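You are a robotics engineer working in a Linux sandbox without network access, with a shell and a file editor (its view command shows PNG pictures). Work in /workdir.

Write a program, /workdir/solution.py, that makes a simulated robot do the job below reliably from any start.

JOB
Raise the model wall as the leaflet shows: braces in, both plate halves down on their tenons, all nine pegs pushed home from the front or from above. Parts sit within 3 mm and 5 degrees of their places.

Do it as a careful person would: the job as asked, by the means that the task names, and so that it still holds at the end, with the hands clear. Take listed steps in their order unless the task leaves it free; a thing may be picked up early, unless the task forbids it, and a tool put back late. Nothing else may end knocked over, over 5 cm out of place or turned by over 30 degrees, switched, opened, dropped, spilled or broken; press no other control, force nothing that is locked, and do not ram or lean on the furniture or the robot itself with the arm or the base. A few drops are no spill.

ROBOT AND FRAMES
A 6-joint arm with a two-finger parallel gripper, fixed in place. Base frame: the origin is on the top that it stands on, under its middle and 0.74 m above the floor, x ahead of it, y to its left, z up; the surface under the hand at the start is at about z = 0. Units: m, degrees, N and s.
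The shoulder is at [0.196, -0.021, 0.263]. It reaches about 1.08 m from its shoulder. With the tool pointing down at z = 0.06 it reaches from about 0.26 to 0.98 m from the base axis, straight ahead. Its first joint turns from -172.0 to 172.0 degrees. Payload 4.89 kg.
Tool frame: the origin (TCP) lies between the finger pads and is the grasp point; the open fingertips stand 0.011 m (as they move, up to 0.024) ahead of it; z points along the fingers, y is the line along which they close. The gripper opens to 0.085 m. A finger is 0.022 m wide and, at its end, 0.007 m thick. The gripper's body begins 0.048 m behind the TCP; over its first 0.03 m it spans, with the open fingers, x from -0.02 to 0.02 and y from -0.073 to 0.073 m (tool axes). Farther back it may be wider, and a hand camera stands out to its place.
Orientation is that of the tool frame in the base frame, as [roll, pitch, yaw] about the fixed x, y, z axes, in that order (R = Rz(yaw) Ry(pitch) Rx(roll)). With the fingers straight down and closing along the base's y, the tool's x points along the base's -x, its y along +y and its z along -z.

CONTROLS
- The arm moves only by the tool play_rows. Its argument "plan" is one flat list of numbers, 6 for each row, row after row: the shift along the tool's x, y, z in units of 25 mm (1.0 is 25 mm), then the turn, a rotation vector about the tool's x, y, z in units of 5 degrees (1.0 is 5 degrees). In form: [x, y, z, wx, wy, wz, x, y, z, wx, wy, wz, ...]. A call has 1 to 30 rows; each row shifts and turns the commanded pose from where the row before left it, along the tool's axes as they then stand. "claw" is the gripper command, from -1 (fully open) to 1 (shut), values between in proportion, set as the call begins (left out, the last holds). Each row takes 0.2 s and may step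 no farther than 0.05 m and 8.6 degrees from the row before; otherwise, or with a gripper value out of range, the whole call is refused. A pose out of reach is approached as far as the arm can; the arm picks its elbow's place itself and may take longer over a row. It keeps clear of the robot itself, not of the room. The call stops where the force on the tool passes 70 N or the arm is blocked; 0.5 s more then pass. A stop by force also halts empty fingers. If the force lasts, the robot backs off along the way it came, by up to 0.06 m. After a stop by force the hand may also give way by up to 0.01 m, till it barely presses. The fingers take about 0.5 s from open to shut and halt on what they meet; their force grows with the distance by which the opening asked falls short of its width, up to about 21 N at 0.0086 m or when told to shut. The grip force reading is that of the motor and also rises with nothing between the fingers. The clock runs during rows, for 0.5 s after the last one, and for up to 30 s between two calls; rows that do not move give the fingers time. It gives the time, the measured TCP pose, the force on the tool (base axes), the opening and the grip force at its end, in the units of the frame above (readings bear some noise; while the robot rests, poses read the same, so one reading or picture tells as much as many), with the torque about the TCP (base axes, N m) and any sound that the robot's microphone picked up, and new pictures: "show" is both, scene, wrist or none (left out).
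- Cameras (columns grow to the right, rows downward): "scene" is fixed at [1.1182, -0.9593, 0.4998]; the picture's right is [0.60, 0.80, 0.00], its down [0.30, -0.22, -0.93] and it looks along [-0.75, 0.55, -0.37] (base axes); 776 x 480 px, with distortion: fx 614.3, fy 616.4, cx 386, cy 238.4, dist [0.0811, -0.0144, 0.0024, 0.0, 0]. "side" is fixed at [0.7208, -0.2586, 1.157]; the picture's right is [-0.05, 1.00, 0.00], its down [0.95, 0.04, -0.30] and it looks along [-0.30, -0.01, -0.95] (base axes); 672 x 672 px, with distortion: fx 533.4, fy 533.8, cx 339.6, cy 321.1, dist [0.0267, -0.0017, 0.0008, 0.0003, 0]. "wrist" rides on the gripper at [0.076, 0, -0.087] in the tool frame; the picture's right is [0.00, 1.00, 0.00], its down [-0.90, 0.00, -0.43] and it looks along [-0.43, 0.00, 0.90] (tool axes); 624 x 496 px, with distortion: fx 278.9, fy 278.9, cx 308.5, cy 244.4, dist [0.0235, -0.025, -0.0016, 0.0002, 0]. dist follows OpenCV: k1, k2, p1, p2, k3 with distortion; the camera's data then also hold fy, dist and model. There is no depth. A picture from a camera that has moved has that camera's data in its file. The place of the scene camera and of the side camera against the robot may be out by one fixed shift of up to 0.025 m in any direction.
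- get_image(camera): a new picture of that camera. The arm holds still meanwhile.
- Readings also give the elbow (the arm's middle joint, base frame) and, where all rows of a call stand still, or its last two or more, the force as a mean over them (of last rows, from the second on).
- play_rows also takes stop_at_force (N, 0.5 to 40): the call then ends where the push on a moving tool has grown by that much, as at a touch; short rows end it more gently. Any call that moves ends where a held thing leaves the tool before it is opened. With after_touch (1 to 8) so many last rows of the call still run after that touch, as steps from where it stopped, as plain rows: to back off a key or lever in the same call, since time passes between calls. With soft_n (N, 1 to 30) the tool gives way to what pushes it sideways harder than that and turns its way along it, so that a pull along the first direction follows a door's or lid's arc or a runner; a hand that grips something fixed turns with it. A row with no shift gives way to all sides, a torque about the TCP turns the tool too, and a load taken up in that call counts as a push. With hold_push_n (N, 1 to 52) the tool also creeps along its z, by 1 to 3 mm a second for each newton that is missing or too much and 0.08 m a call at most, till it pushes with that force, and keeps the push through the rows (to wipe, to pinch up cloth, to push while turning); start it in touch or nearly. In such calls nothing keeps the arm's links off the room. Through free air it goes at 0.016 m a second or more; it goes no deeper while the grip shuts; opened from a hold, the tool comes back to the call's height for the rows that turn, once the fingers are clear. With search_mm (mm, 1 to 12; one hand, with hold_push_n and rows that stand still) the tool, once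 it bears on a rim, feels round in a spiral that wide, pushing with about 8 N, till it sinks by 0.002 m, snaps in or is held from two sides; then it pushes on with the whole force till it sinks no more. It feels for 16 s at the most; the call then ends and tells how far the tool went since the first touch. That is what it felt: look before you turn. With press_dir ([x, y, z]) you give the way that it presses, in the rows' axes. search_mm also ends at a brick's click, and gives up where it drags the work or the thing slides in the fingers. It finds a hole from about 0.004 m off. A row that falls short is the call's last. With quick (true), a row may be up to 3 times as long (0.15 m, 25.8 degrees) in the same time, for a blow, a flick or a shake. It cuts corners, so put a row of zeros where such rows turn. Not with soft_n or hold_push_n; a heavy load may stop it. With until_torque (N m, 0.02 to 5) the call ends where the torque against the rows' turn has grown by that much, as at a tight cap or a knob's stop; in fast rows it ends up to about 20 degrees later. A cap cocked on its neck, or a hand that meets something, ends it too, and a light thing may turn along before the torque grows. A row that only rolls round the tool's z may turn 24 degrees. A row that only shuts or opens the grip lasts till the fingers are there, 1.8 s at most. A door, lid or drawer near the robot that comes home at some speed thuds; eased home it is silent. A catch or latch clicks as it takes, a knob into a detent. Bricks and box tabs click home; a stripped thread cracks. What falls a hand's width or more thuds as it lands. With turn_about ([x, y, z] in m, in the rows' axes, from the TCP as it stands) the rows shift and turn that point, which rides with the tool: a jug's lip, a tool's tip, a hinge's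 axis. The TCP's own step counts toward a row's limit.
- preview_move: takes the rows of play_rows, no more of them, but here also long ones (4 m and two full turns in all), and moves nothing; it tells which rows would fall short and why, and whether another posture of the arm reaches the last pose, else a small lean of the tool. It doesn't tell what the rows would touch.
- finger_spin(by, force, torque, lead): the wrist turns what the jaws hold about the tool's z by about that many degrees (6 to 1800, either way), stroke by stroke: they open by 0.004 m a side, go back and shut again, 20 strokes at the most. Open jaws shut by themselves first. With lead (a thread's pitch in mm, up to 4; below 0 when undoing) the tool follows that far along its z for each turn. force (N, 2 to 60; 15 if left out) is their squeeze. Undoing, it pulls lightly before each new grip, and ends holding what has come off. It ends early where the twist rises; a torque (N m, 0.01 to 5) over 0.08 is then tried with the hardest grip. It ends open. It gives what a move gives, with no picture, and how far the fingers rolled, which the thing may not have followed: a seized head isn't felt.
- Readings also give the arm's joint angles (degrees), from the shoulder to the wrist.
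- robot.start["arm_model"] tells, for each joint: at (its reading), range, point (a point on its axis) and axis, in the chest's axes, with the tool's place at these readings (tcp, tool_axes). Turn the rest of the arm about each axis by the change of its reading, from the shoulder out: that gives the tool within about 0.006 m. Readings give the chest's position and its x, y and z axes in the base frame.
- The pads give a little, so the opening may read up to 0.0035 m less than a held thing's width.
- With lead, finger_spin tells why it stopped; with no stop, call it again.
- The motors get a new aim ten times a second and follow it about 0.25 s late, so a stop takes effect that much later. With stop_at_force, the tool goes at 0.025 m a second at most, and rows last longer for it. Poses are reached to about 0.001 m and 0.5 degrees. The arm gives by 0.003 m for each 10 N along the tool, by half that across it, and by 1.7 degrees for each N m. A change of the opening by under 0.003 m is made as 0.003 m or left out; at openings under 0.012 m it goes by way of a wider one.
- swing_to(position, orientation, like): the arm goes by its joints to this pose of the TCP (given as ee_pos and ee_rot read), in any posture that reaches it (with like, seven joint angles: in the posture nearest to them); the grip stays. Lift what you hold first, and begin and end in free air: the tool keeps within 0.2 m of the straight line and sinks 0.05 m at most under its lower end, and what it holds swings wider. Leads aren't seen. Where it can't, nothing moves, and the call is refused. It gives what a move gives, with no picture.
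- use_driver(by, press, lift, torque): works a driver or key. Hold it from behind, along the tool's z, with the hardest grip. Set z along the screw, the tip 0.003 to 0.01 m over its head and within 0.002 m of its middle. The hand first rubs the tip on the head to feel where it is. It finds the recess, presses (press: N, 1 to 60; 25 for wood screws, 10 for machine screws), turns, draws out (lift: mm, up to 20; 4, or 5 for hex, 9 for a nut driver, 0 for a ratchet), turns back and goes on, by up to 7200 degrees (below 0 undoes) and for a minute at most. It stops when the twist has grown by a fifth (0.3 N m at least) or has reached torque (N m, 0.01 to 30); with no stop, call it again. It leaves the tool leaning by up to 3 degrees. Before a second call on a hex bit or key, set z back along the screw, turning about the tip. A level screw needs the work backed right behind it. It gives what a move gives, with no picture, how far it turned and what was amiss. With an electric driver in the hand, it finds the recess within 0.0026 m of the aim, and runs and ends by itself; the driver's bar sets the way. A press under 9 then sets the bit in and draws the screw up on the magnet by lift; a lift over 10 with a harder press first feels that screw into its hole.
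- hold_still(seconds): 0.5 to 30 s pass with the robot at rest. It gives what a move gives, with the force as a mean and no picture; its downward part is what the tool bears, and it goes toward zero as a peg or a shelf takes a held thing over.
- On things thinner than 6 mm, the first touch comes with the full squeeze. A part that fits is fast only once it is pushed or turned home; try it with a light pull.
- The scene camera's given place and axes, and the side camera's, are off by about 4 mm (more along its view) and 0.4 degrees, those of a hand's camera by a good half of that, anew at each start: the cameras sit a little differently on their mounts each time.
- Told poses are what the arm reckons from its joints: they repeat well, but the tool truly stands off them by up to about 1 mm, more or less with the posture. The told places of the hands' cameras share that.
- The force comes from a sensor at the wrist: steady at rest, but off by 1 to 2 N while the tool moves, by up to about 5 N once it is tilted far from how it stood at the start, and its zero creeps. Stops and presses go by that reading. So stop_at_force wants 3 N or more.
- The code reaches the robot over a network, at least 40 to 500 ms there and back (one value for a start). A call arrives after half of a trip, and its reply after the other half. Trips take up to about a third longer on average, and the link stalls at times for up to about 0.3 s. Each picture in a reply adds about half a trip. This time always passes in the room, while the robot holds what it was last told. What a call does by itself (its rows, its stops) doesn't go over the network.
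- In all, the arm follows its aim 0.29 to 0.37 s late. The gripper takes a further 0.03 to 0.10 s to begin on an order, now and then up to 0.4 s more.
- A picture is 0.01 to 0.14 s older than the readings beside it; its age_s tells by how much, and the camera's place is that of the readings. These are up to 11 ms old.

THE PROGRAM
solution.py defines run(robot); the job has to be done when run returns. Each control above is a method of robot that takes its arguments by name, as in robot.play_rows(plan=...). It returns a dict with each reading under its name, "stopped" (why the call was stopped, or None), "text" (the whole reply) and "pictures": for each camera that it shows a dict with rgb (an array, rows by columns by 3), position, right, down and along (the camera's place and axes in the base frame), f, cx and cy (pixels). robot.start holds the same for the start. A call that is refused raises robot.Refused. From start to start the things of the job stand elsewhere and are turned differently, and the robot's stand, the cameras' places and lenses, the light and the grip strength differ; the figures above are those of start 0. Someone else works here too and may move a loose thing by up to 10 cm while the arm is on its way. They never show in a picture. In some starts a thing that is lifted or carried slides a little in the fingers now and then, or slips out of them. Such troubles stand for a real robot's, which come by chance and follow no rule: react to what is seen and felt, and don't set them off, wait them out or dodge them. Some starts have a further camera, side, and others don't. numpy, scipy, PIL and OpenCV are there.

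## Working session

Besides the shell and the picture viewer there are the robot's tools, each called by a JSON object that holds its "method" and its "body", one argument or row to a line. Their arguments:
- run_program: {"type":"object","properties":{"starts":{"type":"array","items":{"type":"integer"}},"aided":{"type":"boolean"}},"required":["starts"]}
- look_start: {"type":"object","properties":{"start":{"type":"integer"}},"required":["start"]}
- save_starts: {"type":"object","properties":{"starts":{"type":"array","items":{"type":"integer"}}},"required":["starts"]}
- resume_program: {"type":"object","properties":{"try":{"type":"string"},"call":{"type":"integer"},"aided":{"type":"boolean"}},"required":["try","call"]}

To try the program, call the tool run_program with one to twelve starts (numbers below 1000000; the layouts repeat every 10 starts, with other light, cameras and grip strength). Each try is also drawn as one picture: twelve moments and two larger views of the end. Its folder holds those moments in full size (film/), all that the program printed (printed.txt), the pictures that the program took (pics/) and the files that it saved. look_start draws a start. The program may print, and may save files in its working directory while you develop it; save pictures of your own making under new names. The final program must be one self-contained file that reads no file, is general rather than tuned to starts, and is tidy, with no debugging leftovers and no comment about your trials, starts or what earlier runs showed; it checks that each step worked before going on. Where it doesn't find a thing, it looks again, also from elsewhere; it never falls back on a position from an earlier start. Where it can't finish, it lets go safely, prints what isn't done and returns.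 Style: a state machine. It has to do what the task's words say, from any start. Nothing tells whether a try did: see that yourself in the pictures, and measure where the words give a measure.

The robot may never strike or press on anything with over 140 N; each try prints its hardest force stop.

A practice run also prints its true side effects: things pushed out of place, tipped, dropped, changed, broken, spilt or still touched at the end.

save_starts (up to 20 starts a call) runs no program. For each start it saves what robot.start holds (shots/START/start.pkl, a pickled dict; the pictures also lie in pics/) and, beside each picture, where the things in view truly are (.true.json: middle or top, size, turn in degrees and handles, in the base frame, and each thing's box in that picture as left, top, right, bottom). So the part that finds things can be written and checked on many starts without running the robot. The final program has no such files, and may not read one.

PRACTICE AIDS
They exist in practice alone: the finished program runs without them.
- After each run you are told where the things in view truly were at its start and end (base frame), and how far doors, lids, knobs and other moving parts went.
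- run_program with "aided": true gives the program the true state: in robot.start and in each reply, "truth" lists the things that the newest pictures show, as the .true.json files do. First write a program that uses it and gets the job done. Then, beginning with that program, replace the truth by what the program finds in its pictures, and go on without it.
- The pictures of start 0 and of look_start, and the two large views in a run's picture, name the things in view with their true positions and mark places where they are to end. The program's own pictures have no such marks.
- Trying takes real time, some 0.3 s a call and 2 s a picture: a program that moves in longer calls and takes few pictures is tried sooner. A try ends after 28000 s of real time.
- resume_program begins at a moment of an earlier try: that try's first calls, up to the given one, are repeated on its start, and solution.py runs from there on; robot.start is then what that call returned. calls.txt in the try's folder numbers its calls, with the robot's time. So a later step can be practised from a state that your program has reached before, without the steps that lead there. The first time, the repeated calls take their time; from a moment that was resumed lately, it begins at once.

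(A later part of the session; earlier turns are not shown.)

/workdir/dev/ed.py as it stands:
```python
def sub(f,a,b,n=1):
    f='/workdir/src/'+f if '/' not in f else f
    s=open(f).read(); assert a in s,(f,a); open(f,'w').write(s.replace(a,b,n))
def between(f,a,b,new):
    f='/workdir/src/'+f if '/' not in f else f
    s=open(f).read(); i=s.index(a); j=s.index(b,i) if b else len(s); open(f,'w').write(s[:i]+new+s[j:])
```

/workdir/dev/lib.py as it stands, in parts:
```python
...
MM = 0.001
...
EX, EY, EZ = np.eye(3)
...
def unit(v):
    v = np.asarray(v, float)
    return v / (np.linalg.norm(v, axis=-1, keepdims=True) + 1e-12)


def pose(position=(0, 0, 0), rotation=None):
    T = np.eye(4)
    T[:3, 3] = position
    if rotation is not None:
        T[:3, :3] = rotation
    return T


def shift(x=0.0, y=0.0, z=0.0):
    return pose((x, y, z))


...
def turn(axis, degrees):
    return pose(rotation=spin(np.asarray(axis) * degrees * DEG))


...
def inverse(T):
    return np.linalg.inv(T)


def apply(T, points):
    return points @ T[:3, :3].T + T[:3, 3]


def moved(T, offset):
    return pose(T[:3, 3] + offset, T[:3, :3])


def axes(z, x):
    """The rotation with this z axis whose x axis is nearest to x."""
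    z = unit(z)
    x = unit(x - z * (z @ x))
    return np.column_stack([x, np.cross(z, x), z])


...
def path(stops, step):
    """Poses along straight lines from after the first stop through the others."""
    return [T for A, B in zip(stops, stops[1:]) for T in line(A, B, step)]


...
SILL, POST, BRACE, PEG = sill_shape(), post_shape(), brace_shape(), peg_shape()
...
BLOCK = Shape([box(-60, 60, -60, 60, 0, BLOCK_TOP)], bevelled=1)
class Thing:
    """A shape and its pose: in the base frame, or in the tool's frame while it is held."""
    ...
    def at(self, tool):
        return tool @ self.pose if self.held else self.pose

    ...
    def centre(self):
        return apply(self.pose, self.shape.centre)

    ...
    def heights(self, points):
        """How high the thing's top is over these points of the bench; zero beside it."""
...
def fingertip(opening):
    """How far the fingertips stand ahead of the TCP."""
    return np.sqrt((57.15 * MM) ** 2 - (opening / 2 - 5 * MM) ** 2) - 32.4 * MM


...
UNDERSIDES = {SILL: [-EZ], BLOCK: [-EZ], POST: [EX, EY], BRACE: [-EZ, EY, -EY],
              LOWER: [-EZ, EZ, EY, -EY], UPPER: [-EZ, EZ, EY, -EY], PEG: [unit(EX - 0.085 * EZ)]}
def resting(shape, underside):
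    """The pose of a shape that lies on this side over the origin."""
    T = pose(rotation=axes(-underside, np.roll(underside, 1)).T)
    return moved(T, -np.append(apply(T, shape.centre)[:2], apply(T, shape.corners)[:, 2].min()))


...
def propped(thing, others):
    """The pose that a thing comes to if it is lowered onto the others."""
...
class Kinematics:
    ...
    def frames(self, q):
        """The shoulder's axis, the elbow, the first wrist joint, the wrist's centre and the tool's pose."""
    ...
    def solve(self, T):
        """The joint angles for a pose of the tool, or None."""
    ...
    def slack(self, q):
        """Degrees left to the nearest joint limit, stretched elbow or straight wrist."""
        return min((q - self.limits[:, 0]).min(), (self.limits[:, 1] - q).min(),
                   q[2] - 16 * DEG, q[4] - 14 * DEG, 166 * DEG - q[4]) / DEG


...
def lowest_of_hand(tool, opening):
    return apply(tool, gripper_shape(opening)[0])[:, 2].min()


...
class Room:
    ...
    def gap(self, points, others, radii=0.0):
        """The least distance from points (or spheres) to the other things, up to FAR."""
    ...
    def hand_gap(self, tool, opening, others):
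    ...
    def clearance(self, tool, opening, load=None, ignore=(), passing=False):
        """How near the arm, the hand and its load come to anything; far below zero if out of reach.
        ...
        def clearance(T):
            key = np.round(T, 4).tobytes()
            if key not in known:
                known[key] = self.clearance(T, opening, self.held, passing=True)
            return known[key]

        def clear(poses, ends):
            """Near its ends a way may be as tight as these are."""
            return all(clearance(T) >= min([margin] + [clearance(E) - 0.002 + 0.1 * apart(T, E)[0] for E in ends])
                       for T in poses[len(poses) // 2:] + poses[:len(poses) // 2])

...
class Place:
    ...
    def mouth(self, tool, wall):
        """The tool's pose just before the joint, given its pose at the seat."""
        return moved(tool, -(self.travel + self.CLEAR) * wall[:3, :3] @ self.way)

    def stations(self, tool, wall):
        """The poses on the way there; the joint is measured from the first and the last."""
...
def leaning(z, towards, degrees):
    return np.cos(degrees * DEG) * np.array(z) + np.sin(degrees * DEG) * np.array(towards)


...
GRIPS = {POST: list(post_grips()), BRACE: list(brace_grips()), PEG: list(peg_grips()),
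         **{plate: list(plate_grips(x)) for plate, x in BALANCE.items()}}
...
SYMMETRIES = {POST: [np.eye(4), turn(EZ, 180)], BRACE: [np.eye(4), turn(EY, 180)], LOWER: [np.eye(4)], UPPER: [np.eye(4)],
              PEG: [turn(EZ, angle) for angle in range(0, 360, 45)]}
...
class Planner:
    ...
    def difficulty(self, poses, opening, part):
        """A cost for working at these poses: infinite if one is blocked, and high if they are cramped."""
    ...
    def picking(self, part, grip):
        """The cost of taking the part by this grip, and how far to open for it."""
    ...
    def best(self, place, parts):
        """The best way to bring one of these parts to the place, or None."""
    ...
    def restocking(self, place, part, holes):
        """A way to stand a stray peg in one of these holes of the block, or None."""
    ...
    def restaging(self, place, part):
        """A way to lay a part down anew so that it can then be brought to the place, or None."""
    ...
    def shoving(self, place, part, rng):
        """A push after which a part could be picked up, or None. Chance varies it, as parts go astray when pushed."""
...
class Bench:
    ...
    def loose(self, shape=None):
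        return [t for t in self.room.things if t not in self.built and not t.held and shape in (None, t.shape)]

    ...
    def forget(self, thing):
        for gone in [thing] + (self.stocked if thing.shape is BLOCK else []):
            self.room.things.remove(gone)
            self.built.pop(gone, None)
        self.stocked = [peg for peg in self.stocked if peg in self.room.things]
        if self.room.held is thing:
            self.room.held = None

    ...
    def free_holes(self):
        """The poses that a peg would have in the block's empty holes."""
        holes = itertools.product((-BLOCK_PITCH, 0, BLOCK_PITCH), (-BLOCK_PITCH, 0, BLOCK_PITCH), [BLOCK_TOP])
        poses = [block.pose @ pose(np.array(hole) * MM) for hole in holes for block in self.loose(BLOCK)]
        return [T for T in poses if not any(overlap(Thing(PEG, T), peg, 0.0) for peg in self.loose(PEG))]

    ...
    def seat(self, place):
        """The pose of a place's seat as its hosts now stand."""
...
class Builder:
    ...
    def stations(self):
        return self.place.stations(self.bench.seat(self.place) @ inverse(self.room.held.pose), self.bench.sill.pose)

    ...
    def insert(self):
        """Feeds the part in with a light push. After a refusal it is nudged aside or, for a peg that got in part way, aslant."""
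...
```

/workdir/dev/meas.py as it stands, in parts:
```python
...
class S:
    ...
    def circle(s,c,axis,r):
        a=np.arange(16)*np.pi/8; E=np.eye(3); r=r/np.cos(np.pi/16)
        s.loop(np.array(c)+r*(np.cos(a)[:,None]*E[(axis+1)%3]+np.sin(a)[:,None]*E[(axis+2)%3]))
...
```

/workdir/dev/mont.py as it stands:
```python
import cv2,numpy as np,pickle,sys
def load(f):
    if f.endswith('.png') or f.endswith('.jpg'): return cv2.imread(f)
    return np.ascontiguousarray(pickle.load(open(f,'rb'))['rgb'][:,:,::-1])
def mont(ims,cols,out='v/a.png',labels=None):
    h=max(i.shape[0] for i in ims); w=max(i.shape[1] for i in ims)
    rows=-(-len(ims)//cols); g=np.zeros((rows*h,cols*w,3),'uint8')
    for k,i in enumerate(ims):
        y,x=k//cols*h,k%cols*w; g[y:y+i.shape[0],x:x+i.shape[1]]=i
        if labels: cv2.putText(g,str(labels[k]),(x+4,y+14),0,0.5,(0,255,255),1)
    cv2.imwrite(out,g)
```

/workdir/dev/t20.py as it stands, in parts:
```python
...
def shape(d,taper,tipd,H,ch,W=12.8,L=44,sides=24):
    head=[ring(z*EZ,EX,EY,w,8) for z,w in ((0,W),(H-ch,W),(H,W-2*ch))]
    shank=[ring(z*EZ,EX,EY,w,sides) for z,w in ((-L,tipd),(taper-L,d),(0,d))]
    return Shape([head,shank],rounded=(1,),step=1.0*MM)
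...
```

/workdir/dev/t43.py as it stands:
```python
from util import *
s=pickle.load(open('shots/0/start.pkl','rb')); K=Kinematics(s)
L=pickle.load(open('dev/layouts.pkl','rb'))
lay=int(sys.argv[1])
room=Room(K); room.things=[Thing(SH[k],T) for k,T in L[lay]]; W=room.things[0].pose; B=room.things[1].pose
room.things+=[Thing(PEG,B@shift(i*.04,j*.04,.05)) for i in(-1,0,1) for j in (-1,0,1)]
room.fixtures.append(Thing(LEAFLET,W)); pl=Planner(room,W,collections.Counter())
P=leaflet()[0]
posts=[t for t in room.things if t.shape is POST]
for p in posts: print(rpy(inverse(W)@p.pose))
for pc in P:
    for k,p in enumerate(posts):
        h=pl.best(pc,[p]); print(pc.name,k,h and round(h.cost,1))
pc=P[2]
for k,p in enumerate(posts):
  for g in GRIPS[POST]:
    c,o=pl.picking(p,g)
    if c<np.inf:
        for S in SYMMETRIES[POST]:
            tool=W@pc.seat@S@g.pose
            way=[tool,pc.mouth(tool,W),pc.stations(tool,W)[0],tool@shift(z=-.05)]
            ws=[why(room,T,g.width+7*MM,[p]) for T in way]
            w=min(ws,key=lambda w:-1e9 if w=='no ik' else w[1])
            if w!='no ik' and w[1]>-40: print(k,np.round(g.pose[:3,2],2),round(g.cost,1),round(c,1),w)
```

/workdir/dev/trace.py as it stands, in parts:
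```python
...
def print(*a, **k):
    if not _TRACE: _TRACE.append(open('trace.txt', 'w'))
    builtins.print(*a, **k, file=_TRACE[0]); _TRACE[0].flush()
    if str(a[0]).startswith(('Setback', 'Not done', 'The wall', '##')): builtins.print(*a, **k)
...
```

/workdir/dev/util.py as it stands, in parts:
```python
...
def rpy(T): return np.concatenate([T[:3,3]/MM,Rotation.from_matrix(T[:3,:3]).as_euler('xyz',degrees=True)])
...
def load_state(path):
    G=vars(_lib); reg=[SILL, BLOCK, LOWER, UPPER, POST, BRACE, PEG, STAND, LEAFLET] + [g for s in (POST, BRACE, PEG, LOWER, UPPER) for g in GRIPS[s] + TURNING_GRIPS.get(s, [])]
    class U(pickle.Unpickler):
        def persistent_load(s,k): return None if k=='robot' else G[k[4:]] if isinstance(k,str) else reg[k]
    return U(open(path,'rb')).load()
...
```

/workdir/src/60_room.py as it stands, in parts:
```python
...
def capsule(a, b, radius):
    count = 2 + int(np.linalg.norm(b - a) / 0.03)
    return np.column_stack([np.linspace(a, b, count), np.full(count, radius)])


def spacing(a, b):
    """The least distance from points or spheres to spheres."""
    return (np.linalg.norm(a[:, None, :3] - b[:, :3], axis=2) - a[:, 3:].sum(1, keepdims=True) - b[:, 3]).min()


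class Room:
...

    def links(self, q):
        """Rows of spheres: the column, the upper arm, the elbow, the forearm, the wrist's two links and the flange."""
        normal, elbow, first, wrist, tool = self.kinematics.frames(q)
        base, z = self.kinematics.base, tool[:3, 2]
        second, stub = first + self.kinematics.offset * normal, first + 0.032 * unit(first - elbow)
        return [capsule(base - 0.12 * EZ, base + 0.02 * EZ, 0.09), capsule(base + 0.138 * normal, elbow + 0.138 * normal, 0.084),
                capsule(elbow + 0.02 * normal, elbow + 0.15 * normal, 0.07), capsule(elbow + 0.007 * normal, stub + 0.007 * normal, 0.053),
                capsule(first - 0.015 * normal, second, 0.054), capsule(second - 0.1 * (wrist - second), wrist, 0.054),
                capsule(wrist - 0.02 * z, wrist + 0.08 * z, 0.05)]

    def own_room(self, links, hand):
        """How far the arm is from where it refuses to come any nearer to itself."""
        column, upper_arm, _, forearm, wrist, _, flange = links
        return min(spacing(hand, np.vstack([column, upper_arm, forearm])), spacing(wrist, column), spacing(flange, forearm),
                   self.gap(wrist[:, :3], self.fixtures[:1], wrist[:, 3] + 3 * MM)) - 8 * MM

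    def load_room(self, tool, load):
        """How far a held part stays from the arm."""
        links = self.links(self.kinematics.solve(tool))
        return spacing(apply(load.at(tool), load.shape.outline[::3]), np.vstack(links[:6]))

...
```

```bash
cd /workdir; export OMP_NUM_THREADS=1 OPENBLAS_NUM_THREADS=1; cat >> dev/t43.py <<'EOF'
print('----')
p=posts[0]
for g in GRIPS[POST]:
    c,o=pl.picking(p,g)
    if c<np.inf:
        for S in SYMMETRIES[POST]:
            tool=W@pc.seat@S@g.pose
            way=[tool,pc.mouth(tool,W),pc.stations(tool,W)[0]]
            load=Thing(POST,inverse(S@g.pose),held=True)
            if K.solve(tool) is None: continue
            d=pl.difficulty(way+[tool@shift(z=-.05)],g.width+7*MM,p)
            if d<np.inf: print('X',np.round(g.pose[:3,2],2),round(g.cost,1),round(d,1),[round(room.load_room(T,load)*1e3,1) for T in way], [round(spacing(apply(load.at(way[-1]),POST.outline),l)*1e3) for l in room.links(K.solve(way[-1]))])
EOF
python3 dev/t43.py 0 | grep ^X; diff src_v3/60_room.py src/60_room.py | head -40
```

```text
X [ 0.71  0.   -0.71] 0.2 1.3 [np.float64(23.4), np.float64(5.0), np.float64(-5.5)] [98, -5, 383, 197, 135, 130, 68]
X [ 0.71  0.   -0.71] 1.2 1.3 [np.float64(23.4), np.float64(5.0), np.float64(-5.5)] [98, -5, 381, 187, 123, 120, 64]
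X [ 0.71  0.   -0.71] 1.5 1.3 [np.float64(23.4), np.float64(5.0), np.float64(-5.4)] [98, -5, 387, 211, 152, 145, 75]
X [ 0.8  0.  -0.6] 0.3 2.2 [np.float64(21.7), np.float64(2.9), np.float64(-7.8)] [98, -8, 373, 199, 135, 133, 73]
X [ 0.8  0.  -0.6] 1.3 2.2 [np.float64(21.7), np.float64(2.9), np.float64(-7.8)] [98, -8, 370, 189, 125, 123, 70]
X [ 0.8  0.  -0.6] 1.7 2.2 [np.float64(21.7), np.float64(2.9), np.float64(-7.8)] [98, -8, 377, 212, 150, 144, 78]
X [ 0.6  0.  -0.8] 1.2 0.6 [np.float64(25.8), np.float64(7.9), np.float64(-2.2)] [98, -2, 395, 198, 140, 132, 65]
X [ 0.6  0.  -0.8] 2.2 0.6 [np.float64(25.8), np.float64(7.8), np.float64(-2.2)] [98, -2, 393, 187, 126, 120, 58]
X [ 0.6  0.  -0.8] 2.5 0.6 [np.float64(25.8), np.float64(7.9), np.float64(-2.2)] [98, -2, 398, 213, 158, 148, 76]
X [ 0.87  0.   -0.5 ] 0.8 3.2 [np.float64(20.4), np.float64(1.3), np.float64(-9.7)] [98, -10, 364, 205, 143, 141, 82]
X [ 0.87  0.   -0.5 ] 1.8 3.2 [np.float64(20.4), np.float64(1.3), np.float64(-9.7)] [98, -10, 361, 197, 134, 133, 81]
X [ 0.87  0.   -0.5 ] 2.1 3.2 [np.float64(20.4), np.float64(1.3), np.float64(-9.7)] [98, -10, 368, 217, 155, 151, 85]
53c53
<         second = first + self.kinematics.offset * normal
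---
>         second, stub = first + self.kinematics.offset * normal, first + 0.032 * unit(first - elbow)
55c55
<                 capsule(elbow + 0.02 * normal, elbow + 0.15 * normal, 0.07), capsule(elbow + 0.007 * normal, first + 0.007 * normal, 0.049),
---
>                 capsule(elbow + 0.02 * normal, elbow + 0.15 * normal, 0.07), capsule(elbow + 0.007 * normal, stub + 0.007 * normal, 0.053),
133c133
<         known, rng = {}, np.random.default_rng(0)
---
>         known, ways, rng = {}, [], np.random.default_rng(0)
147c147
<             for back, up in itertools.product((0, 0.06, 0.13), (0, 0.05, 0.11, 0.19, 0.28)):
---
>             for back, up, aside in itertools.product((0, 0.06, 0.13), (0, 0.05, 0.11, 0.19, 0.28), (0 * EX, EX, EY, -EX, -EY)):
149c149,150
<                 poses = [end] + (line(end, behind, 0.02) if back else []) + (line(behind, moved(behind, up * EZ), 0.03) if up else [])
---
>                 poses = [end] + (line(end, behind, 0.02) if back else [])
>                 poses += line(behind, moved(behind, up * (EZ + 0.3 * aside)), 0.03) if up else []
151,152c152,153
<                 if q is not None:
<                     yield back + up, poses, q
---
>                 if q is not None and (up or not aside.any()):
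>                     yield back + up + 0.5 * aside.any(), poses, q
154,156c155,170
<         ways = sorted(itertools.product(legs(A), legs(B)), key=lambda way: way[0][0] + way[1][0]) if clearance(B) > 0 else []
<         detours = ((ways[rng.integers(len(ways))], rng.normal(size=6) * self.DETOUR) for _ in range(300 if ways else 0))
<         for ((_, out, a), (_, back_in, b)), aside in itertools.chain(((way, 0) for way in ways), detours):
---
>         def opens(leg):
>             if id(leg) not in known:
>                 known[id(leg)] = clear(leg, leg[:1])
>             return known[id(leg)]
> 
>         def open_ways():
>             for (_, out, a), (_, back_in, b) in sorted(itertools.product(legs(A), legs(B)), key=lambda way: way[0][0] + way[1][0]):
>                 if opens(out) and opens(back_in):
```

```bash
cd /workdir; grep -n "load_room" src_v1/*.py src_v2/*.py src_v3/*.py | cut -c1-200; ls runs | tail -50 | tr '\n' ' '; grep -E "^choose|job|Setback" runs/031_start50/trace.txt | head -30 | cut -c1-150
```

```text
src_v2/60_room.py:65:    def load_room(self, tool, load):
src_v2/60_room.py:118:            least = min(least, self.load_gap(tool, load, others), self.load_room(tool, load))
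src_v2/65_plan.py:167:        return cost if cost < np.inf and min(self.room.load_room(T, load) for T in way_in) > 0.012 else np.inf
src_v3/60_room.py:65:    def load_room(self, tool, load):
src_v3/60_room.py:118:            least = min(least, self.load_gap(tool, load, others), self.load_room(tool, load))
src_v3/65_plan.py:196:        return cost if cost < np.inf and min(self.room.load_room(T, load) for T in way_in) > 0.012 else np.inf
006_start0 007_start0 007_start4 008_start1 008_start2 008_start3 008_start5 008_start6 008_start7 008_start8 008_start9 009_start1 010_start1 011_start1 012_start1 013_start1 014_start1 015_start1 016_start1 017_start1 018_start1 019_start1 019_start4 020_start1 021_start1 022_start1 023_start21 023_start24 024_start24 025_start24 026_start24 027_start24 028_start30 028_start34 029_start0 030_start41 030_start42 030_start43 030_start45 030_start48 031_start50 031_start51 031_start52 031_start53 031_start54 031_start55 031_start56 031_start57 031_start58 031_start59 choose [the left post] call 21 t 51
    job the middle post [-222  -98   20   94   90   86] cost 4.1  32s
 Setback in approach: the part has been moved
choose [the middle post] call 30 t 99
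    job the middle post [-280  -84   20   42   90   34] cost 4.2  10s
choose [the middle post] call 64 t 183
    job the left post [   6 -240   20   62   90   82] cost 1.9  1s
choose [the left post] call 99 t 261
    job the right post [-252 -209   19   90   90   77] cost 2.1  0s
choose [the right post] call 130 t 328
    job brace 1 [ 402 -182    9    0    0    8] cost 0.8  0s
choose [brace 1] call 157 t 387
    job brace 2 [  45 -124    9    1    0    2] cost 0.7  0s
 Setback in carry: dropped on purpose
choose [brace 2] call 174 t 427
    job brace 2 [ 258 -191    9    0    0  -19] cost 0.9  0s
 Setback in carry: dropped on purpose
choose [brace 2] call 191 t 472
    job brace 2 [ 233 -104    9    0    0  -13] cost 1.6  0s
choose [brace 2] call 218 t 536
    job brace 3 [ 73 -71  10 -18   0 178] cost 5.7  0s
choose [brace 3] call 253 t 610
    job brace 4 [ 113 -126   11  -90    0   19] cost 1.3 berth [ -96 -200   21  -32    0  -90] 1s
choose [brace 4] call 295 t 696
    job brace 4 [ -82 -201   11  -90    0   90] cost 1.0 berth [ -96 -200   21  -32    0  -90] 2s
choose [brace 4] call 336 t 782
    job brace 4 [ -81 -201   11  -90    0  -94] cost 1.0 berth [ -96 -200   21  -32    0  -90] 4s
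choose [brace 4] call 378 t 866
    job brace 4 [ -84 -201   11  -90    0  -92] cost 1.0 berth [ -96 -200   21  -32    0  -90] 3s
choose [brace 4] call 420 t 951
```

```bash
cd /workdir; export OMP_NUM_THREADS=1 OPENBLAS_NUM_THREADS=1; cat build.sh; mkdir -p /tmp/old; cat src_v3/[0-9]*.py > dev/lib.py; python3 dev/t3.py 0; python3 dev/t43.py 0 | grep ^X;  ./build.sh; grep -A12 "the right post \[" runs/031_start50/trace.txt | head -30 | cut -c1-200
```

```text
#!/bin/bash
# usage: build.sh [extra dev files]
cd /workdir; cat src/[0-9]*.py "$@" > solution.py; cat src/[0-9]*.py > dev/lib.py; python3 -m py_compile solution.py
layout 0 25 mit 4.0 s30/2 z[7,0,-7] | let 1.9 s26/23 z[-6,0,-8] | rit 2.1 s45/6 z[-9,0,-5] | br1 0.9 | br2 0.9 | br3 1.0 | br4 1.4 | lof 0.0 | upf 1.4 | pe1 2.1 | pe2 1.4 | pe3 1.7 | pe4 1.5 | pe5 1.6 | pe6 1.7 | pe7 2.2 | pe8 2.2 | pe9 2.5
X [ 0.71  0.   -0.71] 0.2 1.3 [np.float64(23.4), np.float64(5.0), np.float64(-5.5)] [98, -5, 383, 204, 135, 130, 68]
X [ 0.71  0.   -0.71] 1.2 1.3 [np.float64(23.4), np.float64(5.0), np.float64(-5.5)] [98, -5, 381, 195, 123, 120, 64]
X [ 0.71  0.   -0.71] 1.5 1.3 [np.float64(23.4), np.float64(5.0), np.float64(-5.4)] [98, -5, 387, 217, 152, 145, 75]
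X [ 0.8  0.  -0.6] 0.3 2.2 [np.float64(21.7), np.float64(2.9), np.float64(-7.8)] [98, -8, 373, 205, 135, 133, 73]
X [ 0.8  0.  -0.6] 1.3 2.2 [np.float64(21.7), np.float64(2.9), np.float64(-7.8)] [98, -8, 370, 196, 125, 123, 70]
X [ 0.8  0.  -0.6] 1.7 2.2 [np.float64(21.7), np.float64(2.9), np.float64(-7.8)] [98, -8, 377, 216, 150, 144, 78]
X [ 0.6  0.  -0.8] 1.2 0.6 [np.float64(25.8), np.float64(7.9), np.float64(-2.2)] [98, -2, 395, 206, 140, 132, 65]
X [ 0.6  0.  -0.8] 2.2 0.6 [np.float64(25.8), np.float64(7.8), np.float64(-2.2)] [98, -2, 393, 196, 126, 120, 58]
X [ 0.6  0.  -0.8] 2.5 0.6 [np.float64(25.8), np.float64(7.9), np.float64(-2.2)] [98, -2, 398, 221, 158, 148, 76]
X [ 0.87  0.   -0.5 ] 0.8 3.2 [np.float64(20.4), np.float64(1.3), np.float64(-9.7)] [98, -10, 364, 209, 143, 141, 82]
X [ 0.87  0.   -0.5 ] 0.8 1.3 [np.float64(40.5), np.float64(40.5), np.float64(40.5)] [98, 180, 410, 58, 40, 150, 81]
X [ 0.87  0.   -0.5 ] 1.8 3.2 [np.float64(20.4), np.float64(1.3), np.float64(-9.7)] [98, -10, 361, 202, 134, 133, 81]
X [ 0.87  0.   -0.5 ] 1.8 2.0 [np.float64(29.6), np.float64(29.6), np.float64(29.5)] [98, 180, 396, 48, 29, 144, 81]
X [ 0.87  0.   -0.5 ] 2.1 3.2 [np.float64(20.4), np.float64(1.3), np.float64(-9.7)] [98, -10, 368, 221, 155, 151, 85]
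X [ 0.87  0.   -0.5 ] 2.1 1.2 [np.float64(56.6), np.float64(56.6), np.float64(56.6)] [98, 180, 426, 73, 57, 156, 85]
X [ 0.87  0.   -0.5 ] 3.5 0.9 [np.float64(73.8), np.float64(73.8), np.float64(73.8)] [98, 180, 440, 89, 74, 163, 90]
X [ 0.5   0.   -0.87] 2.7 0.4 [np.float64(28.7), np.float64(11.3), np.float64(1.6)] [98, 2, 406, 212, 150, 139, 68]
    job the right post [-252 -209   19   90   90   77] cost 2.1  0s
approach [the right post] call 99 t 261
    fit post v[26] [-0.2  0.3  0.6  0.2 -0.  -0.1] s0.97 n288 
grasp [the right post] call 102 t 272
    width 43.9
lift [the right post] call 104 t 278
    fit post held v[27] [ 0.7  0.2 -0.6  0.2 -0.6  0.2] s0.87 n148 
carry [the right post] call 106 t 282
    fit post held v[28] [ 0.   0.  -0.3 -0.  -0.8 -0.1] s0.88 n150 
    fit wall v[28] [-0.3 -0.3  0.   0.1  0.1 -0.1] s0.94 n251 
present [the right post] call 108 t 290
    fit post held v[29] [-0.3  0.1  0.4 -0.1  0.8 -0.1] s0.95 n148 
    fit wall v[28, 29] [-0.4 -0.3 -0.1  0.2  0.1 -0.1] s0.89 n479 
```

```bash
cd /workdir; export OMP_NUM_THREADS=1 OPENBLAS_NUM_THREADS=1; python3 - <<'EOF'
import sys; sys.path.insert(0,'dev')
from ed import *
between('src/60_room.py','    def links(self, q):','    def own_room', '''    def links(self, q):
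        """Rows of spheres: the column, the upper arm, the elbow, the forearm and its end, the wrist's two links and the flange."""
        normal, elbow, first, wrist, tool = self.kinematics.frames(q)
        base, z = self.kinematics.base, tool[:3, 2]
        second, end, along = first + self.kinematics.offset * normal, first + 0.007 * normal, unit(first - elbow)
        return [capsule(base - 0.12 * EZ, base + 0.02 * EZ, 0.09), capsule(base + 0.138 * normal, elbow + 0.138 * normal, 0.084),
                capsule(elbow + 0.02 * normal, elbow + 0.15 * normal, 0.07), capsule(elbow + 0.007 * normal, end, 0.049),
                capsule(end - 0.08 * along, end + 0.032 * along, 0.053), capsule(first - 0.015 * normal, second, 0.054),
                capsule(second - 0.1 * (wrist - second), wrist, 0.054), capsule(wrist - 0.02 * z, wrist + 0.08 * z, 0.05)]

''')
sub('src/60_room.py','column, upper_arm, _, forearm, wrist, _, flange = links','column, upper_arm, _, forearm, _, wrist, _, flange = links')
sub('src/60_room.py','np.vstack(links[:6])','np.vstack(links[:-1])')
EOF
cat dev/ed.py; sed -n 48,72p src/60_room.py; ./build.sh; (python3 dev/t3.py 0 1 2 3 4 &  python3 dev/t3.py 5 6 7 8 9; wait)
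```

```text
def sub(f,a,b,n=1):
    f='/workdir/src/'+f if '/' not in f else f
    s=open(f).read(); assert a in s,(f,a); open(f,'w').write(s.replace(a,b,n))
def between(f,a,b,new):
    f='/workdir/src/'+f if '/' not in f else f
    s=open(f).read(); i=s.index(a); j=s.index(b,i) if b else len(s); open(f,'w').write(s[:i]+new+s[j:])

    def links(self, q):
        """Rows of spheres: the column, the upper arm, the elbow, the forearm and its end, the wrist's two links and the flange."""
        normal, elbow, first, wrist, tool = self.kinematics.frames(q)
        base, z = self.kinematics.base, tool[:3, 2]
        second, end, along = first + self.kinematics.offset * normal, first + 0.007 * normal, unit(first - elbow)
        return [capsule(base - 0.12 * EZ, base + 0.02 * EZ, 0.09), capsule(base + 0.138 * normal, elbow + 0.138 * normal, 0.084),
                capsule(elbow + 0.02 * normal, elbow + 0.15 * normal, 0.07), capsule(elbow + 0.007 * normal, end, 0.049),
                capsule(end - 0.08 * along, end + 0.032 * along, 0.053), capsule(first - 0.015 * normal, second, 0.054),
                capsule(second - 0.1 * (wrist - second), wrist, 0.054), capsule(wrist - 0.02 * z, wrist + 0.08 * z, 0.05)]

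    def own_room(self, links, hand):
        """How far the arm is from where it refuses to come any nearer to itself."""
        column, upper_arm, _, forearm, _, wrist, _, flange = links
        return min(spacing(hand, np.vstack([column, upper_arm, forearm])), spacing(wrist, column), spacing(flange, forearm),
                   self.gap(wrist[:, :3], self.fixtures[:1], wrist[:, 3] + 3 * MM)) - 8 * MM

    def load_room(self, tool, load):
        """How far a held part stays from the arm."""
        links = self.links(self.kinematics.solve(tool))
        return spacing(apply(load.at(tool), load.shape.outline[::3]), np.vstack(links[:-1]))

    def gap(self, points, others, radii=0.0):
        """The least distance from points (or spheres) to the other things, up to FAR."""
        least = self.FAR
layout 5 23 let 0.7 s33/13 z[-7,0,-7] | mit 1.8 s44/6 z[-8,0,-6] | rit 0.2 s31/28 z[-7,0,-7] | br1 0.5 | br2 0.9 | br3 2.1 | br4 2.3 | lof 0.0 | upf 0.2 | pe1 0.7 | pe2 0.8 | pe3 0.8 | pe4 0.8 | pe5 0.9 | pe6 0.9 | pe7 1.1 | pe8 1.3 | pe9 1.4
layout 6 25 rit 0.5 s32/15 z[7,0,-7] | let 2.9 s30/26 z[-7,0,-7] | mit 2.6 s32/8 z[6,0,-8] | br1 0.9 | br2 0.9 | br3 1.0 | br4 1.9 | lof 0.0 | upf 0.2 | pe1 1.0 | pe2 1.3 | pe3 1.6 | pe4 1.4 | pe5 1.4 | pe6 1.6 | pe7 1.9 | pe8 2.2 | pe9 2.3
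layout 7 25 rit 1.3 s20/15 z[7,0,-7] | mit 2.0 s33/6 z[7,0,-7] | let 1.7 s24/27 z[-6,0,-8] | br1 0.8 | br2 0.7 | br3 0.9 | br4 0.8 | lof 0.0 | upf 0.2 | pe1 1.1 | pe2 1.4 | pe3 1.6 | pe4 1.4 | pe5 1.5 | pe6 1.6 | pe7 2.2 | pe8 2.2 | pe9 2.4
layout 8 22 let 0.4 s36/23 z[-7,0,-7] | rit 0.4 s33/18 z[7,0,-7] | mit 1.8 s35/6 z[-7,0,-7] | br1 0.6 | br2 0.9 | br3 1.0 | br4 2.6 | lof 0.0 | upf 0.2 | pe1 0.6 | pe2 0.7 | pe3 0.9 | pe4 0.8 | pe5 0.8 | pe6 0.8 | pe7 0.9 | pe8 0.9 | pe9 1.3
layout 9 22 rit 0.5 s37/15 z[7,0,-7] | mit 2.1 s23/6 z[7,0,-7] | let 1.7 s25/27 z[-6,0,-8] | br1 0.8 | br2 0.9 | br3 2.2 | br4 2.7 | lof 0.0 | upf 0.2 | pe1 0.8 | pe2 1.0 | pe3 1.5 | pe4 1.3 | pe5 1.4 | pe6 1.4 | pe7 1.5 | pe8 1.6 | pe9 2.2
layout 0 25 rit 2.3 s24/6 z[-9,0,-5] | mit 4.0 s30/2 z[7,0,-7] | let 1.7 s31/23 z[-6,0,-8] | br1 1.1 | br2 1.0 | br3 1.4 | br4 2.7 | lof 0.0 | upf 1.4 | pe1 2.1 | pe2 1.4 | pe3 1.7 | pe4 1.5 | pe5 1.6 | pe6 1.7 | pe7 2.2 | pe8 2.2 | pe9 2.5
layout 1 27 rit 1.1 s32/15 z[7,0,-7] | mit 2.0 s37/6 z[7,0,-7] | let 1.7 s24/27 z[-6,0,-8] | br1 0.8 | br2 0.9 | br3 0.9 | br4 2.2 | lof 0.0 | upf 0.2 | pe1 0.8 | pe2 0.9 | pe3 1.5 | pe4 1.0 | pe5 1.3 | pe6 1.4 | pe7 1.4 | pe8 1.5 | pe9 2.2
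layout 2 27 rit 0.8 s22/15 z[7,0,-7] | mit 2.0 s33/6 z[7,0,-7] | let 1.7 s23/27 z[-6,0,-8] | br1 0.7 | br2 2.3 | br3 2.8 | br4 3.7 | lof 0.0 | upf 0.7 | pe1 0.8 | pe2 0.9 | pe3 1.5 | pe4 1.0 | pe5 1.3 | pe6 1.4 | pe7 1.4 | pe8 1.4 | pe9 1.8
layout 3 21 rit 0.7 s24/15 z[7,0,-7] | mit 2.0 s35/6 z[7,0,-7] | let 1.7 s27/27 z[-6,0,-8] | br1 0.6 | br2 0.7 | br3 1.3 | br4 2.8 | lof 0.0 | upf 0.2 | pe1 0.9 | pe2 1.3 | pe3 1.6 | pe4 1.4 | pe5 1.4 | pe6 1.5 | pe7 2.0 | pe8 2.2 | pe9 2.3
layout 4 21 let 0.7 s27/23 z[-7,0,-7] | mit 1.9 s32/10 z[-9,0,-5] | rit 0.5 s32/18 z[7,0,-7] | br1 0.7 | br2 0.8 | br3 0.9 | br4 1.3 | lof 0.0 | upf 0.2 | pe1 0.6 | pe2 0.7 | pe3 0.8 | pe4 0.8 | pe5 0.8 | pe6 0.8 | pe7 0.9 | pe8 0.9 | pe9 1.3
```

```bash
cd /workdir; export OMP_NUM_THREADS=1 OPENBLAS_NUM_THREADS=1; ls runs/031_start55/state* | tr '\n' ' ' | sed 's#runs/031_start55/##g'; echo; grep -nE "DROP peg|truth unmatched.*peg" runs/031_start5[2-9]/trace.txt | cut -c1-150 | head -50
```

```text
state0023.pkl state0034.pkl state0052.pkl state0083.pkl state0095.pkl state0101.pkl state0132.pkl state0164.pkl state0197.pkl state0224.pkl state0257.pkl state0266.pkl state0272.pkl state0283.pkl state0289.pkl state0316.pkl state0350.pkl state0365.pkl state0371.pkl state0378.pkl state0384.pkl state0421.pkl state0439.pkl state0454.pkl state0460.pkl state0496.pkl state0502.pkl state0537.pkl state0543.pkl state0578.pkl state0584.pkl state0620.pkl state0626.pkl state0667.pkl state0730.pkl state0732.pkl state0743.pkl state0807.pkl state0811.pkl state0837.pkl state0846.pkl state0884.pkl state0922.pkl state0964.pkl state0965.pkl state0968.pkl state1005.pkl state1015.pkl state1026.pkl state1133.pkl state1259.pkl state1282.pkl state1320.pkl state1360.pkl state1372.pkl state1378.pkl state1381.pkl state1387.pkl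 state1390.pkl state1396.pkl state1399.pkl state1405.pkl state1408.pkl state1414.pkl state1417.pkl state1423.pkl state1426.pkl state1432.pkl state1435.pkl state1441.pkl state1444.pkl state1450.pkl state1453.pkl state1459.pkl state1462.pkl state1468.pkl state1471.pkl state1477.pkl state1480.pkl state1486.pkl state1489.pkl state1495.pkl state1728.pkl state1734.pkl state1737.pkl state1743.pkl state1746.pkl state1752.pkl state1755.pkl state1761.pkl state1764.pkl state1770.pkl state1773.pkl state1779.pkl state1782.pkl state1788.pkl state1791.pkl state1797.pkl state1800.pkl state1806.pkl state1809.pkl state1815.pkl state1818.pkl state1824.pkl state1829.pkl 
runs/031_start52/trace.txt:209:    truth unmatched headed peg [388. 127.  37.] 74.0 nearest 39
runs/031_start52/trace.txt:210:    truth unmatched headed peg [426. 116.  37.] 74.0 nearest 39
runs/031_start52/trace.txt:3267:    DROP peg at [419  71 147  -1   0 164]
runs/031_start52/trace.txt:3342:    DROP peg at [377  89 109   0   0 119]
runs/031_start52/trace.txt:3490:    DROP peg at [387 128 110   0   0 120]
runs/031_start52/trace.txt:3569:    DROP peg at [ 386  127  106    0    0 -150]
runs/031_start52/trace.txt:3611:    DROP peg at [ 369   26  167    0   32 -109]
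runs/031_start52/trace.txt:3932:    truth unmatched headed peg [466. 219.   5.] 9.0 nearest 152
runs/031_start53/trace.txt:408:    DROP peg at [225 -81 228   0   0  24]
runs/031_start53/trace.txt:428:    DROP peg at [260 -80 227   0   0  46]
runs/031_start53/trace.txt:726:    truth unmatched headed peg [  77. -106.    5.] 168.0 nearest 127
runs/031_start54/trace.txt:748:    DROP peg at [ 242 -120  163   43  -54   45]
runs/031_start54/trace.txt:832:    DROP peg at [355 -46 140   1  33 -82]
runs/031_start54/trace.txt:1129:    truth unmatched headed peg [156. -40. 193.] -62.0 nearest 32
runs/031_start54/trace.txt:1226:    truth unmatched headed peg [ 146. -119.    6.] 30.0 nearest 181
runs/031_start55/trace.txt:525:    DROP peg at [ 355  -41  158    0    0 -103]
runs/031_start55/trace.txt:562:    truth unmatched headed peg [304.  27.   6.] -33.0 nearest 49
runs/031_start55/trace.txt:606:    DROP peg at [ 380   29   90    0    0 -124]
runs/031_start55/trace.txt:736:    DROP peg at [ 342  -13  125   -1    0 -122]
runs/031_start55/trace.txt:846:    truth unmatched headed peg [304.  27.   6.] -33.0 nearest 55
runs/031_start55/trace.txt:1007:    DROP peg at [298 -32 141   0  17 -67]
runs/031_start55/trace.txt:1022:    truth unmatched headed peg [304.  27.   6.] -33.0 nearest 82
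runs/031_start55/trace.txt:1041:    truth unmatched headed peg [304.  27.   6.] -33.0 nearest 83
runs/031_start55/trace.txt:1060:    truth unmatched headed peg [304.  27.   6.] -33.0 nearest 83
runs/031_start55/trace.txt:1079:    truth unmatched headed peg [304.  27.   6.] -33.0 nearest 82
runs/031_start55/trace.txt:1098:    truth unmatched headed peg [304.  27.   6.] -33.0 nearest 83
runs/031_start55/trace.txt:1117:    truth unmatched headed peg [304.  27.   6.] -33.0 nearest 82
runs/031_start55/trace.txt:1136:    truth unmatched headed peg [304.  27.   6.] -33.0 nearest 82
runs/031_start55/trace.txt:1155:    truth unmatched headed peg [304.  27.   6.] -33.0 nearest 83
runs/031_start55/trace.txt:1174:    truth unmatched headed peg [304.  27.   6.] -33.0 nearest 82
runs/031_start55/trace.txt:1193:    truth unmatched headed peg [304.  27.   6.] -33.0 nearest 82
runs/031_start55/trace.txt:1212:    truth unmatched headed peg [304.  27.   6.] -33.0 nearest 83
runs/031_start55/trace.txt:1231:    truth unmatched headed peg [304.  27.   6.] -33.0 nearest 83
runs/031_start55/trace.txt:1250:    truth unmatched headed peg [304.  27.   6.] -33.0 nearest 83
runs/031_start55/trace.txt:1269:    truth unmatched headed peg [304.  27.   6.] -33.0 nearest 83
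runs/031_start55/trace.txt:1463:    truth unmatched headed peg [304.  27.   6.] -33.0 nearest 66
runs/031_start55/trace.txt:1482:    truth unmatched headed peg [304.  27.   6.] -33.0 nearest 66
runs/031_start55/trace.txt:1501:    truth unmatched headed peg [304.  27.   6.] -33.0 nearest 66
runs/031_start55/trace.txt:1520:    truth unmatched headed peg [304.  27.   6.] -33.0 nearest 66
runs/031_start55/trace.txt:1539:    truth unmatched headed peg [304.  27.   6.] -33.0 nearest 66
runs/031_start55/trace.txt:1558:    truth unmatched headed peg [304.  27.   6.] -33.0 nearest 66
runs/031_start55/trace.txt:1577:    truth unmatched headed peg [304.  27.   6.] -33.0 nearest 66
runs/031_start55/trace.txt:1596:    truth unmatched headed peg [304.  27.   6.] -33.0 nearest 66
runs/031_start55/trace.txt:1615:    truth unmatched headed peg [304.  27.   6.] -33.0 nearest 66
runs/031_start55/trace.txt:1634:    truth unmatched headed peg [304.  27.   6.] -33.0 nearest 66
runs/031_start55/trace.txt:1653:    truth unmatched headed peg [304.  27.   6.] -33.0 nearest 66
runs/031_start58/trace.txt:746:    DROP peg at [ 368  -48  160   -4    1 -139]
runs/031_start59/trace.txt:373:    DROP peg at [ 300 -110  176    0    1  -65]
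runs/031_start59/trace.txt:419:    DROP peg at [ 367  -51  155    0    0 -109]
runs/031_start59/trace.txt:468:    DROP peg at [ 229 -141   71   83    6  -60]
```

```bash
cd /workdir; export OMP_NUM_THREADS=1 OPENBLAS_NUM_THREADS=1; cat > dev/t44.py <<'EOF'
from util import *
b=load_state(sys.argv[1]); bench=b.bench; room=b.room; W=bench.wall
b.misses.clear()
print([(p.name,p.home) for p in b.places if not p.home])
for t in bench.loose():
    print({BLOCK:'block',PEG:'peg'}.get(t.shape), np.round(rpy(inverse(W)@t.pose)), t in bench.stocked)
place=[p for p in b.places if not p.home][0]
pl=b.planner
def judge(part):
    out=[]
    for name,f in (('restock',lambda:pl.restocking(place,part,bench.free_holes())),('best',lambda:pl.best(place,[part])),('restage',lambda:pl.restaging(place,part)),('shove',lambda:pl.shoving(place,part,b.chance))):
        t0=time.time(); h=f(); out.append('%s %s %.0fs'%(name,h and round(h.cost,1),time.time()-t0))
        if h: break
    return ' | '.join(out)
for t in bench.loose(PEG):
    if t not in bench.stocked: print(np.round(rpy(inverse(W)@t.pose)),judge(t))
if len(sys.argv)>2:
    for t in bench.loose(PEG):
        if t not in bench.stocked: bench.forget(t)
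    rng=np.random.default_rng(int(sys.argv[2])); B=inverse(W)@bench.loose(BLOCK)[0].pose
    n=0
    while n<int(sys.argv[3]):
        x,y=(B[:2,3]+rng.uniform(-.16,.12,2)) if n%2 else (rng.uniform(-.25,.35),rng.uniform(-.15,.1))
        yaw=rng.uniform(0,360)
        peg=Thing(PEG,W@shift(x,y)@turn(EZ,yaw)@resting(PEG,UNDERSIDES[PEG][0]))
        low=[t for t in room.things if t.shape is SILL]
        if room.gap(apply(peg.pose,PEG.outline),[t for t in room.things if t.shape is BLOCK])<0: continue
        if room.gap(apply(peg.pose,PEG.outline),low)<0:
            peg.pose=propped(peg,low)
            if peg.centre[2]>0.025 or room.gap(apply(peg.pose,PEG.outline),room.things)<-0.002: continue
        room.things.append(peg); n+=1
        print(np.round(rpy(inverse(W)@pose(peg.centre))[:3]),round(yaw),judge(peg),flush=True)
        room.things.remove(peg)
EOF
(python3 dev/t44.py runs/031_start55/state1378.pkl 1 24 > /tmp/a.txt 2>&1 &  python3 dev/t44.py $(ls runs/031_start59/state* | tail -1) 2 24 > /tmp/b.txt 2>&1; wait); cat /tmp/a.txt /tmp/b.txt
```

```text
[('peg 5', False), ('peg 7', False), ('peg 8', False), ('peg 9', False)]
block [372.  69.   2.  -0.   1. -79.] False
peg [326. 100.  52.  -0.   1. -79.] True
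peg [365. 108.  52.  -0.   1. -79.] True
peg [-389.  213.    7.  -97.   88. -110.] False
peg [319. -66.   8.   9.  85. -56.] False
[-389.  213.    7.  -97.   88. -110.] restock None 1s | best None 0s | restage None 1s | shove None 13s
[319. -66.   8.   9.  85. -56.] restock 5.6 3s
[57. 88.  5.] 52 restock None 1s | best None 0s | restage None 1s | shove None 13s
[478.  -3.   5.] 152 restock 5.8 2s
[247. -48.  21.] 198 restock None 2s | best None 1s | restage 15.3 6s
[220. 120.   5.] 194 restock None 0s | best None 0s | restage None 0s | shove 2.8 28s
[-52.  47.  18.] 109 restock None 1s | best None 0s | restage None 1s | shove None 16s
[339. -53.   5.] 145 restock 8.3 2s
[-128.  -84.    5.] 270 restock 8.2 2s
[291.  45.   8.] 353 restock None 1s | best None 1s | restage None 1s | shove None 14s
[ -84. -110.    5.] 349 restock 5.7 2s
[357. -58.   5.] 224 restock None 2s | best None 1s | restage 15.2 14s
[106. -85.   5.] 302 restock 7.7 2s
[254. 139.   5.] 246 restock None 0s | best None 0s | restage None 0s | shove 2.9 30s
[ 222. -102.    5.] 289 restock 7.7 2s
[266. -68.   5.] 308 restock 6.8 2s
[267.  69.  12.] 170 restock None 1s | best None 0s | restage None 1s | shove None 13s
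[289. -89.   5.] 232 restock None 1s | best None 1s | restage 15.3 14s
[182.  59.   5.] 101 restock None 1s | best None 0s | restage None 1s | shove None 12s
[273.  88.   5.] 290 restock None 1s | best None 0s | restage 16.0 11s
[ 328. -112.    5.] 174 restock 8.3 2s
[463.  28.   5.] 212 restock None 1s | best None 0s | restage 16.9 10s
[246.  71.   5.] 238 restock None 1s | best None 0s | restage None 1s | shove None 14s
[445. -73.   5.] 297 restock 6.8 1s
[-151.  -56.   12.] 114 restock 7.3 2s
[406. -41.   5.] 143 restock 8.0 2s
[('peg 8', False), ('peg 9', False)]
block [407.  27.  -0.   0.   0.  -5.] False
peg [206. -56.   8. -12.  82. 166.] False
peg [325.  13.   5.  62.  85.  -1.] False
[206. -56.   8. -12.  82. 166.] restock 7.4 2s
[325.  13.   5.  62.  85.  -1.] restock None 1s | best None 0s | restage None 1s | shove None 12s
[-93. -75.   5.] 293 restock 8.2 2s
[272.  35.  17.] 262 restock None 1s | best None 0s | restage 18.9 20s
[-137. -136.    5.] 99 restock 8.3 2s
[424. 138.   5.] 246 restock None 0s | best None 0s | restage None 0s | shove 2.0 31s
[ -15. -103.    5.] 125 restock None 1s | best None 1s | restage None 1s | shove 1.3 113s
[390. 116.   5.] 279 restock None 0s | best None 0s | restage None 0s | shove None 15s
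[-59.  81.   5.] 170 restock None 1s | best None 1s | restage None 1s | shove None 17s
[ 441. -103.    5.] 38 restock 5.6 2s
[-129.   71.    5.] 245 restock None 1s | best None 1s | restage None 1s | shove None 18s
[369. 117.   5.] 221 restock None 0s | best None 0s | restage None 0s | shove None 13s
[-190. -140.    5.] 253 restock 6.8 2s
[374. 118.   5.] 301 restock None 0s | best None 0s | restage None 0s | shove None 11s
[-19.  93.   5.] 213 restock None 1s | best None 1s | restage None 1s | shove None 16s
[295. -82.   5.] 217 restock None 1s | best None 0s | restage 17.2 19s
[-182. -145.    5.] 300 restock 5.7 2s
[274.  -7.  17.] 176 restock None 0s | best None 0s | restage None 0s | shove None 15s
[54. 91.  5.] 82 restock None 1s | best None 1s | restage None 1s | shove None 14s
[329. 126.   5.] 282 restock None 0s | best None 0s | restage 20.0 10s
[-242.  -76.   10.] 4 restock 5.8 3s
[ 478. -102.    5.] 21 restock 5.6 2s
[-221.  -53.   13.] 132 restock None 2s | best None 2s | restage 19.0 19s
[ 393. -131.    5.] 53 restock 5.6 2s
[-124.  -40.   17.] 109 restock None 1s | best None 1s | restage None 1s | shove None 19s
[ 516. -116.    5.] 75 restock 5.6 1s
```

```bash
cd /workdir; for d in runs/02[3-9]_* runs/03[01]_*; do n=$(grep -c "slipped out" $d/trace.txt 2>/dev/null); [ "$n" != "0" ] && [ -n "$n" ] && echo $d && grep -A1 "slipped out" $d/trace.txt | grep "##" | cut -c1-140; done
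```

```text
runs/030_start41
##   [brace 3] call 192, 6 s and 122 mm into the state, tool [ 100 -109  162]
##   [peg 7] call 588, 7 s and 238 mm into the state, tool [ 207 -148  184]
##   [peg 7] call 657, 2 s and 38 mm into the state, tool [399  43 118]
runs/030_start42
##   [the lower plate half] call 235, 3 s and 79 mm into the state, tool [-319    1  177]
runs/030_start45
##   [the middle post] call 59, 3 s and 60 mm into the state, tool [  77 -233   89]
runs/031_start52
 ##   [peg 8] call 8748, 1 s and 9 mm into the state, tool [362 -25  42]
runs/031_start55
 ##   [the upper plate half] call 378, 3 s and 60 mm into the state, tool [-438 -249  101]
runs/031_start57
 ##   [brace 2] call 1059, 2 s and 38 mm into the state, tool [ -92 -186   70]
 ##   [brace 2] call 1490, 6 s and 52 mm into the state, tool [-109 -213  134]
 ##   [brace 3] call 1589, 7 s and 125 mm into the state, tool [  72 -132  167]
runs/031_start58
 ##   [brace 1] call 174, 7 s and 411 mm into the state, tool [-108  -81  189]
 ##   [brace 1] call 262, 3 s and 65 mm into the state, tool [  10 -110  134]
 ##   [brace 2] call 399, 3 s and 60 mm into the state, tool [ 39 -80  87]
 ##   [brace 4] call 678, 6 s and 48 mm into the state, tool [-110 -199  134]
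```

```bash
cd /workdir; export OMP_NUM_THREADS=1 OPENBLAS_NUM_THREADS=1; cat > dev/t45.py <<'EOF'
from util import *
b=load_state(sys.argv[1]); bench=b.bench; room=b.room; W=bench.wall; K=room.kinematics
for t in bench.loose(PEG):
    if t not in bench.stocked: bench.forget(t)
S=1000; x0,x1,y0,y1=-.1,.62,-.2,.36
im=np.full((int((y1-y0)*S),int((x1-x0)*S),3),255,np.uint8)
px=lambda p:(int((p[0]-x0)*S),int((y1-p[1])*S))
for t in room.things+room.fixtures:
    for s in t.shape.solids:
        cv2.polylines(im,[cv2.convexHull(np.array([px(p) for p in apply(inverse(W)@t.pose,s)]))],True,(90,90,90),1)
cv2.circle(im,px(apply(inverse(W),K.base)),90,(0,0,0),1)
rng=np.random.default_rng(0)
leans=[(0,0)]+list(itertools.product((20,40,55),range(0,360,45)))
for x in np.arange(-.08,.6,.02):
  for y in np.arange(-.08,.24,.02):
    p=apply(W,np.array([x,y,0.]))
    p[2]=max(t.heights(p[None])[0] for t in room.things if t.shape in (SILL,BLOCK))
    best=None;n=0
    for (lean,bear),roll in itertools.product(leans,range(0,360,45)):
        tool=pose(p,axes(leaning(-EZ,W[:3,:3]@leaning(EX,EY,bear),lean),W[:3,:3]@leaning(EX,EY,roll)))@shift(z=-fingertip(0))
        q=K.solve(tool)
        if q is None or K.slack(q)<1: continue
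        tool=moved(tool,(p[2]+2.5*MM-lowest_of_hand(tool,0))*EZ)
        if room.hand_gap(tool,0,room.things+room.fixtures)>1*MM and room.clearance(tool,0)>1*MM: best=lean;break
    cv2.circle(im,px((x,y)),5,{None:(0,0,255),0:(0,160,0),20:(0,220,120),40:(0,200,220),55:(0,130,255)}[best],-1)
cv2.imwrite(sys.argv[2],im)
EOF
(time python3 dev/t45.py runs/031_start55/state1378.pkl v/a1.png &  python3 dev/t45.py $(ls runs/031_start59/state* | tail -1) v/a2.png; wait); python3 -c "
import cv2,numpy as np
cv2.imwrite('v/a.png',np.hstack([cv2.imread('v/a1.png'),cv2.imread('v/a2.png')]))"
```

```text
real	1m27.416s
user	1m26.192s
sys	0m0.087s
```

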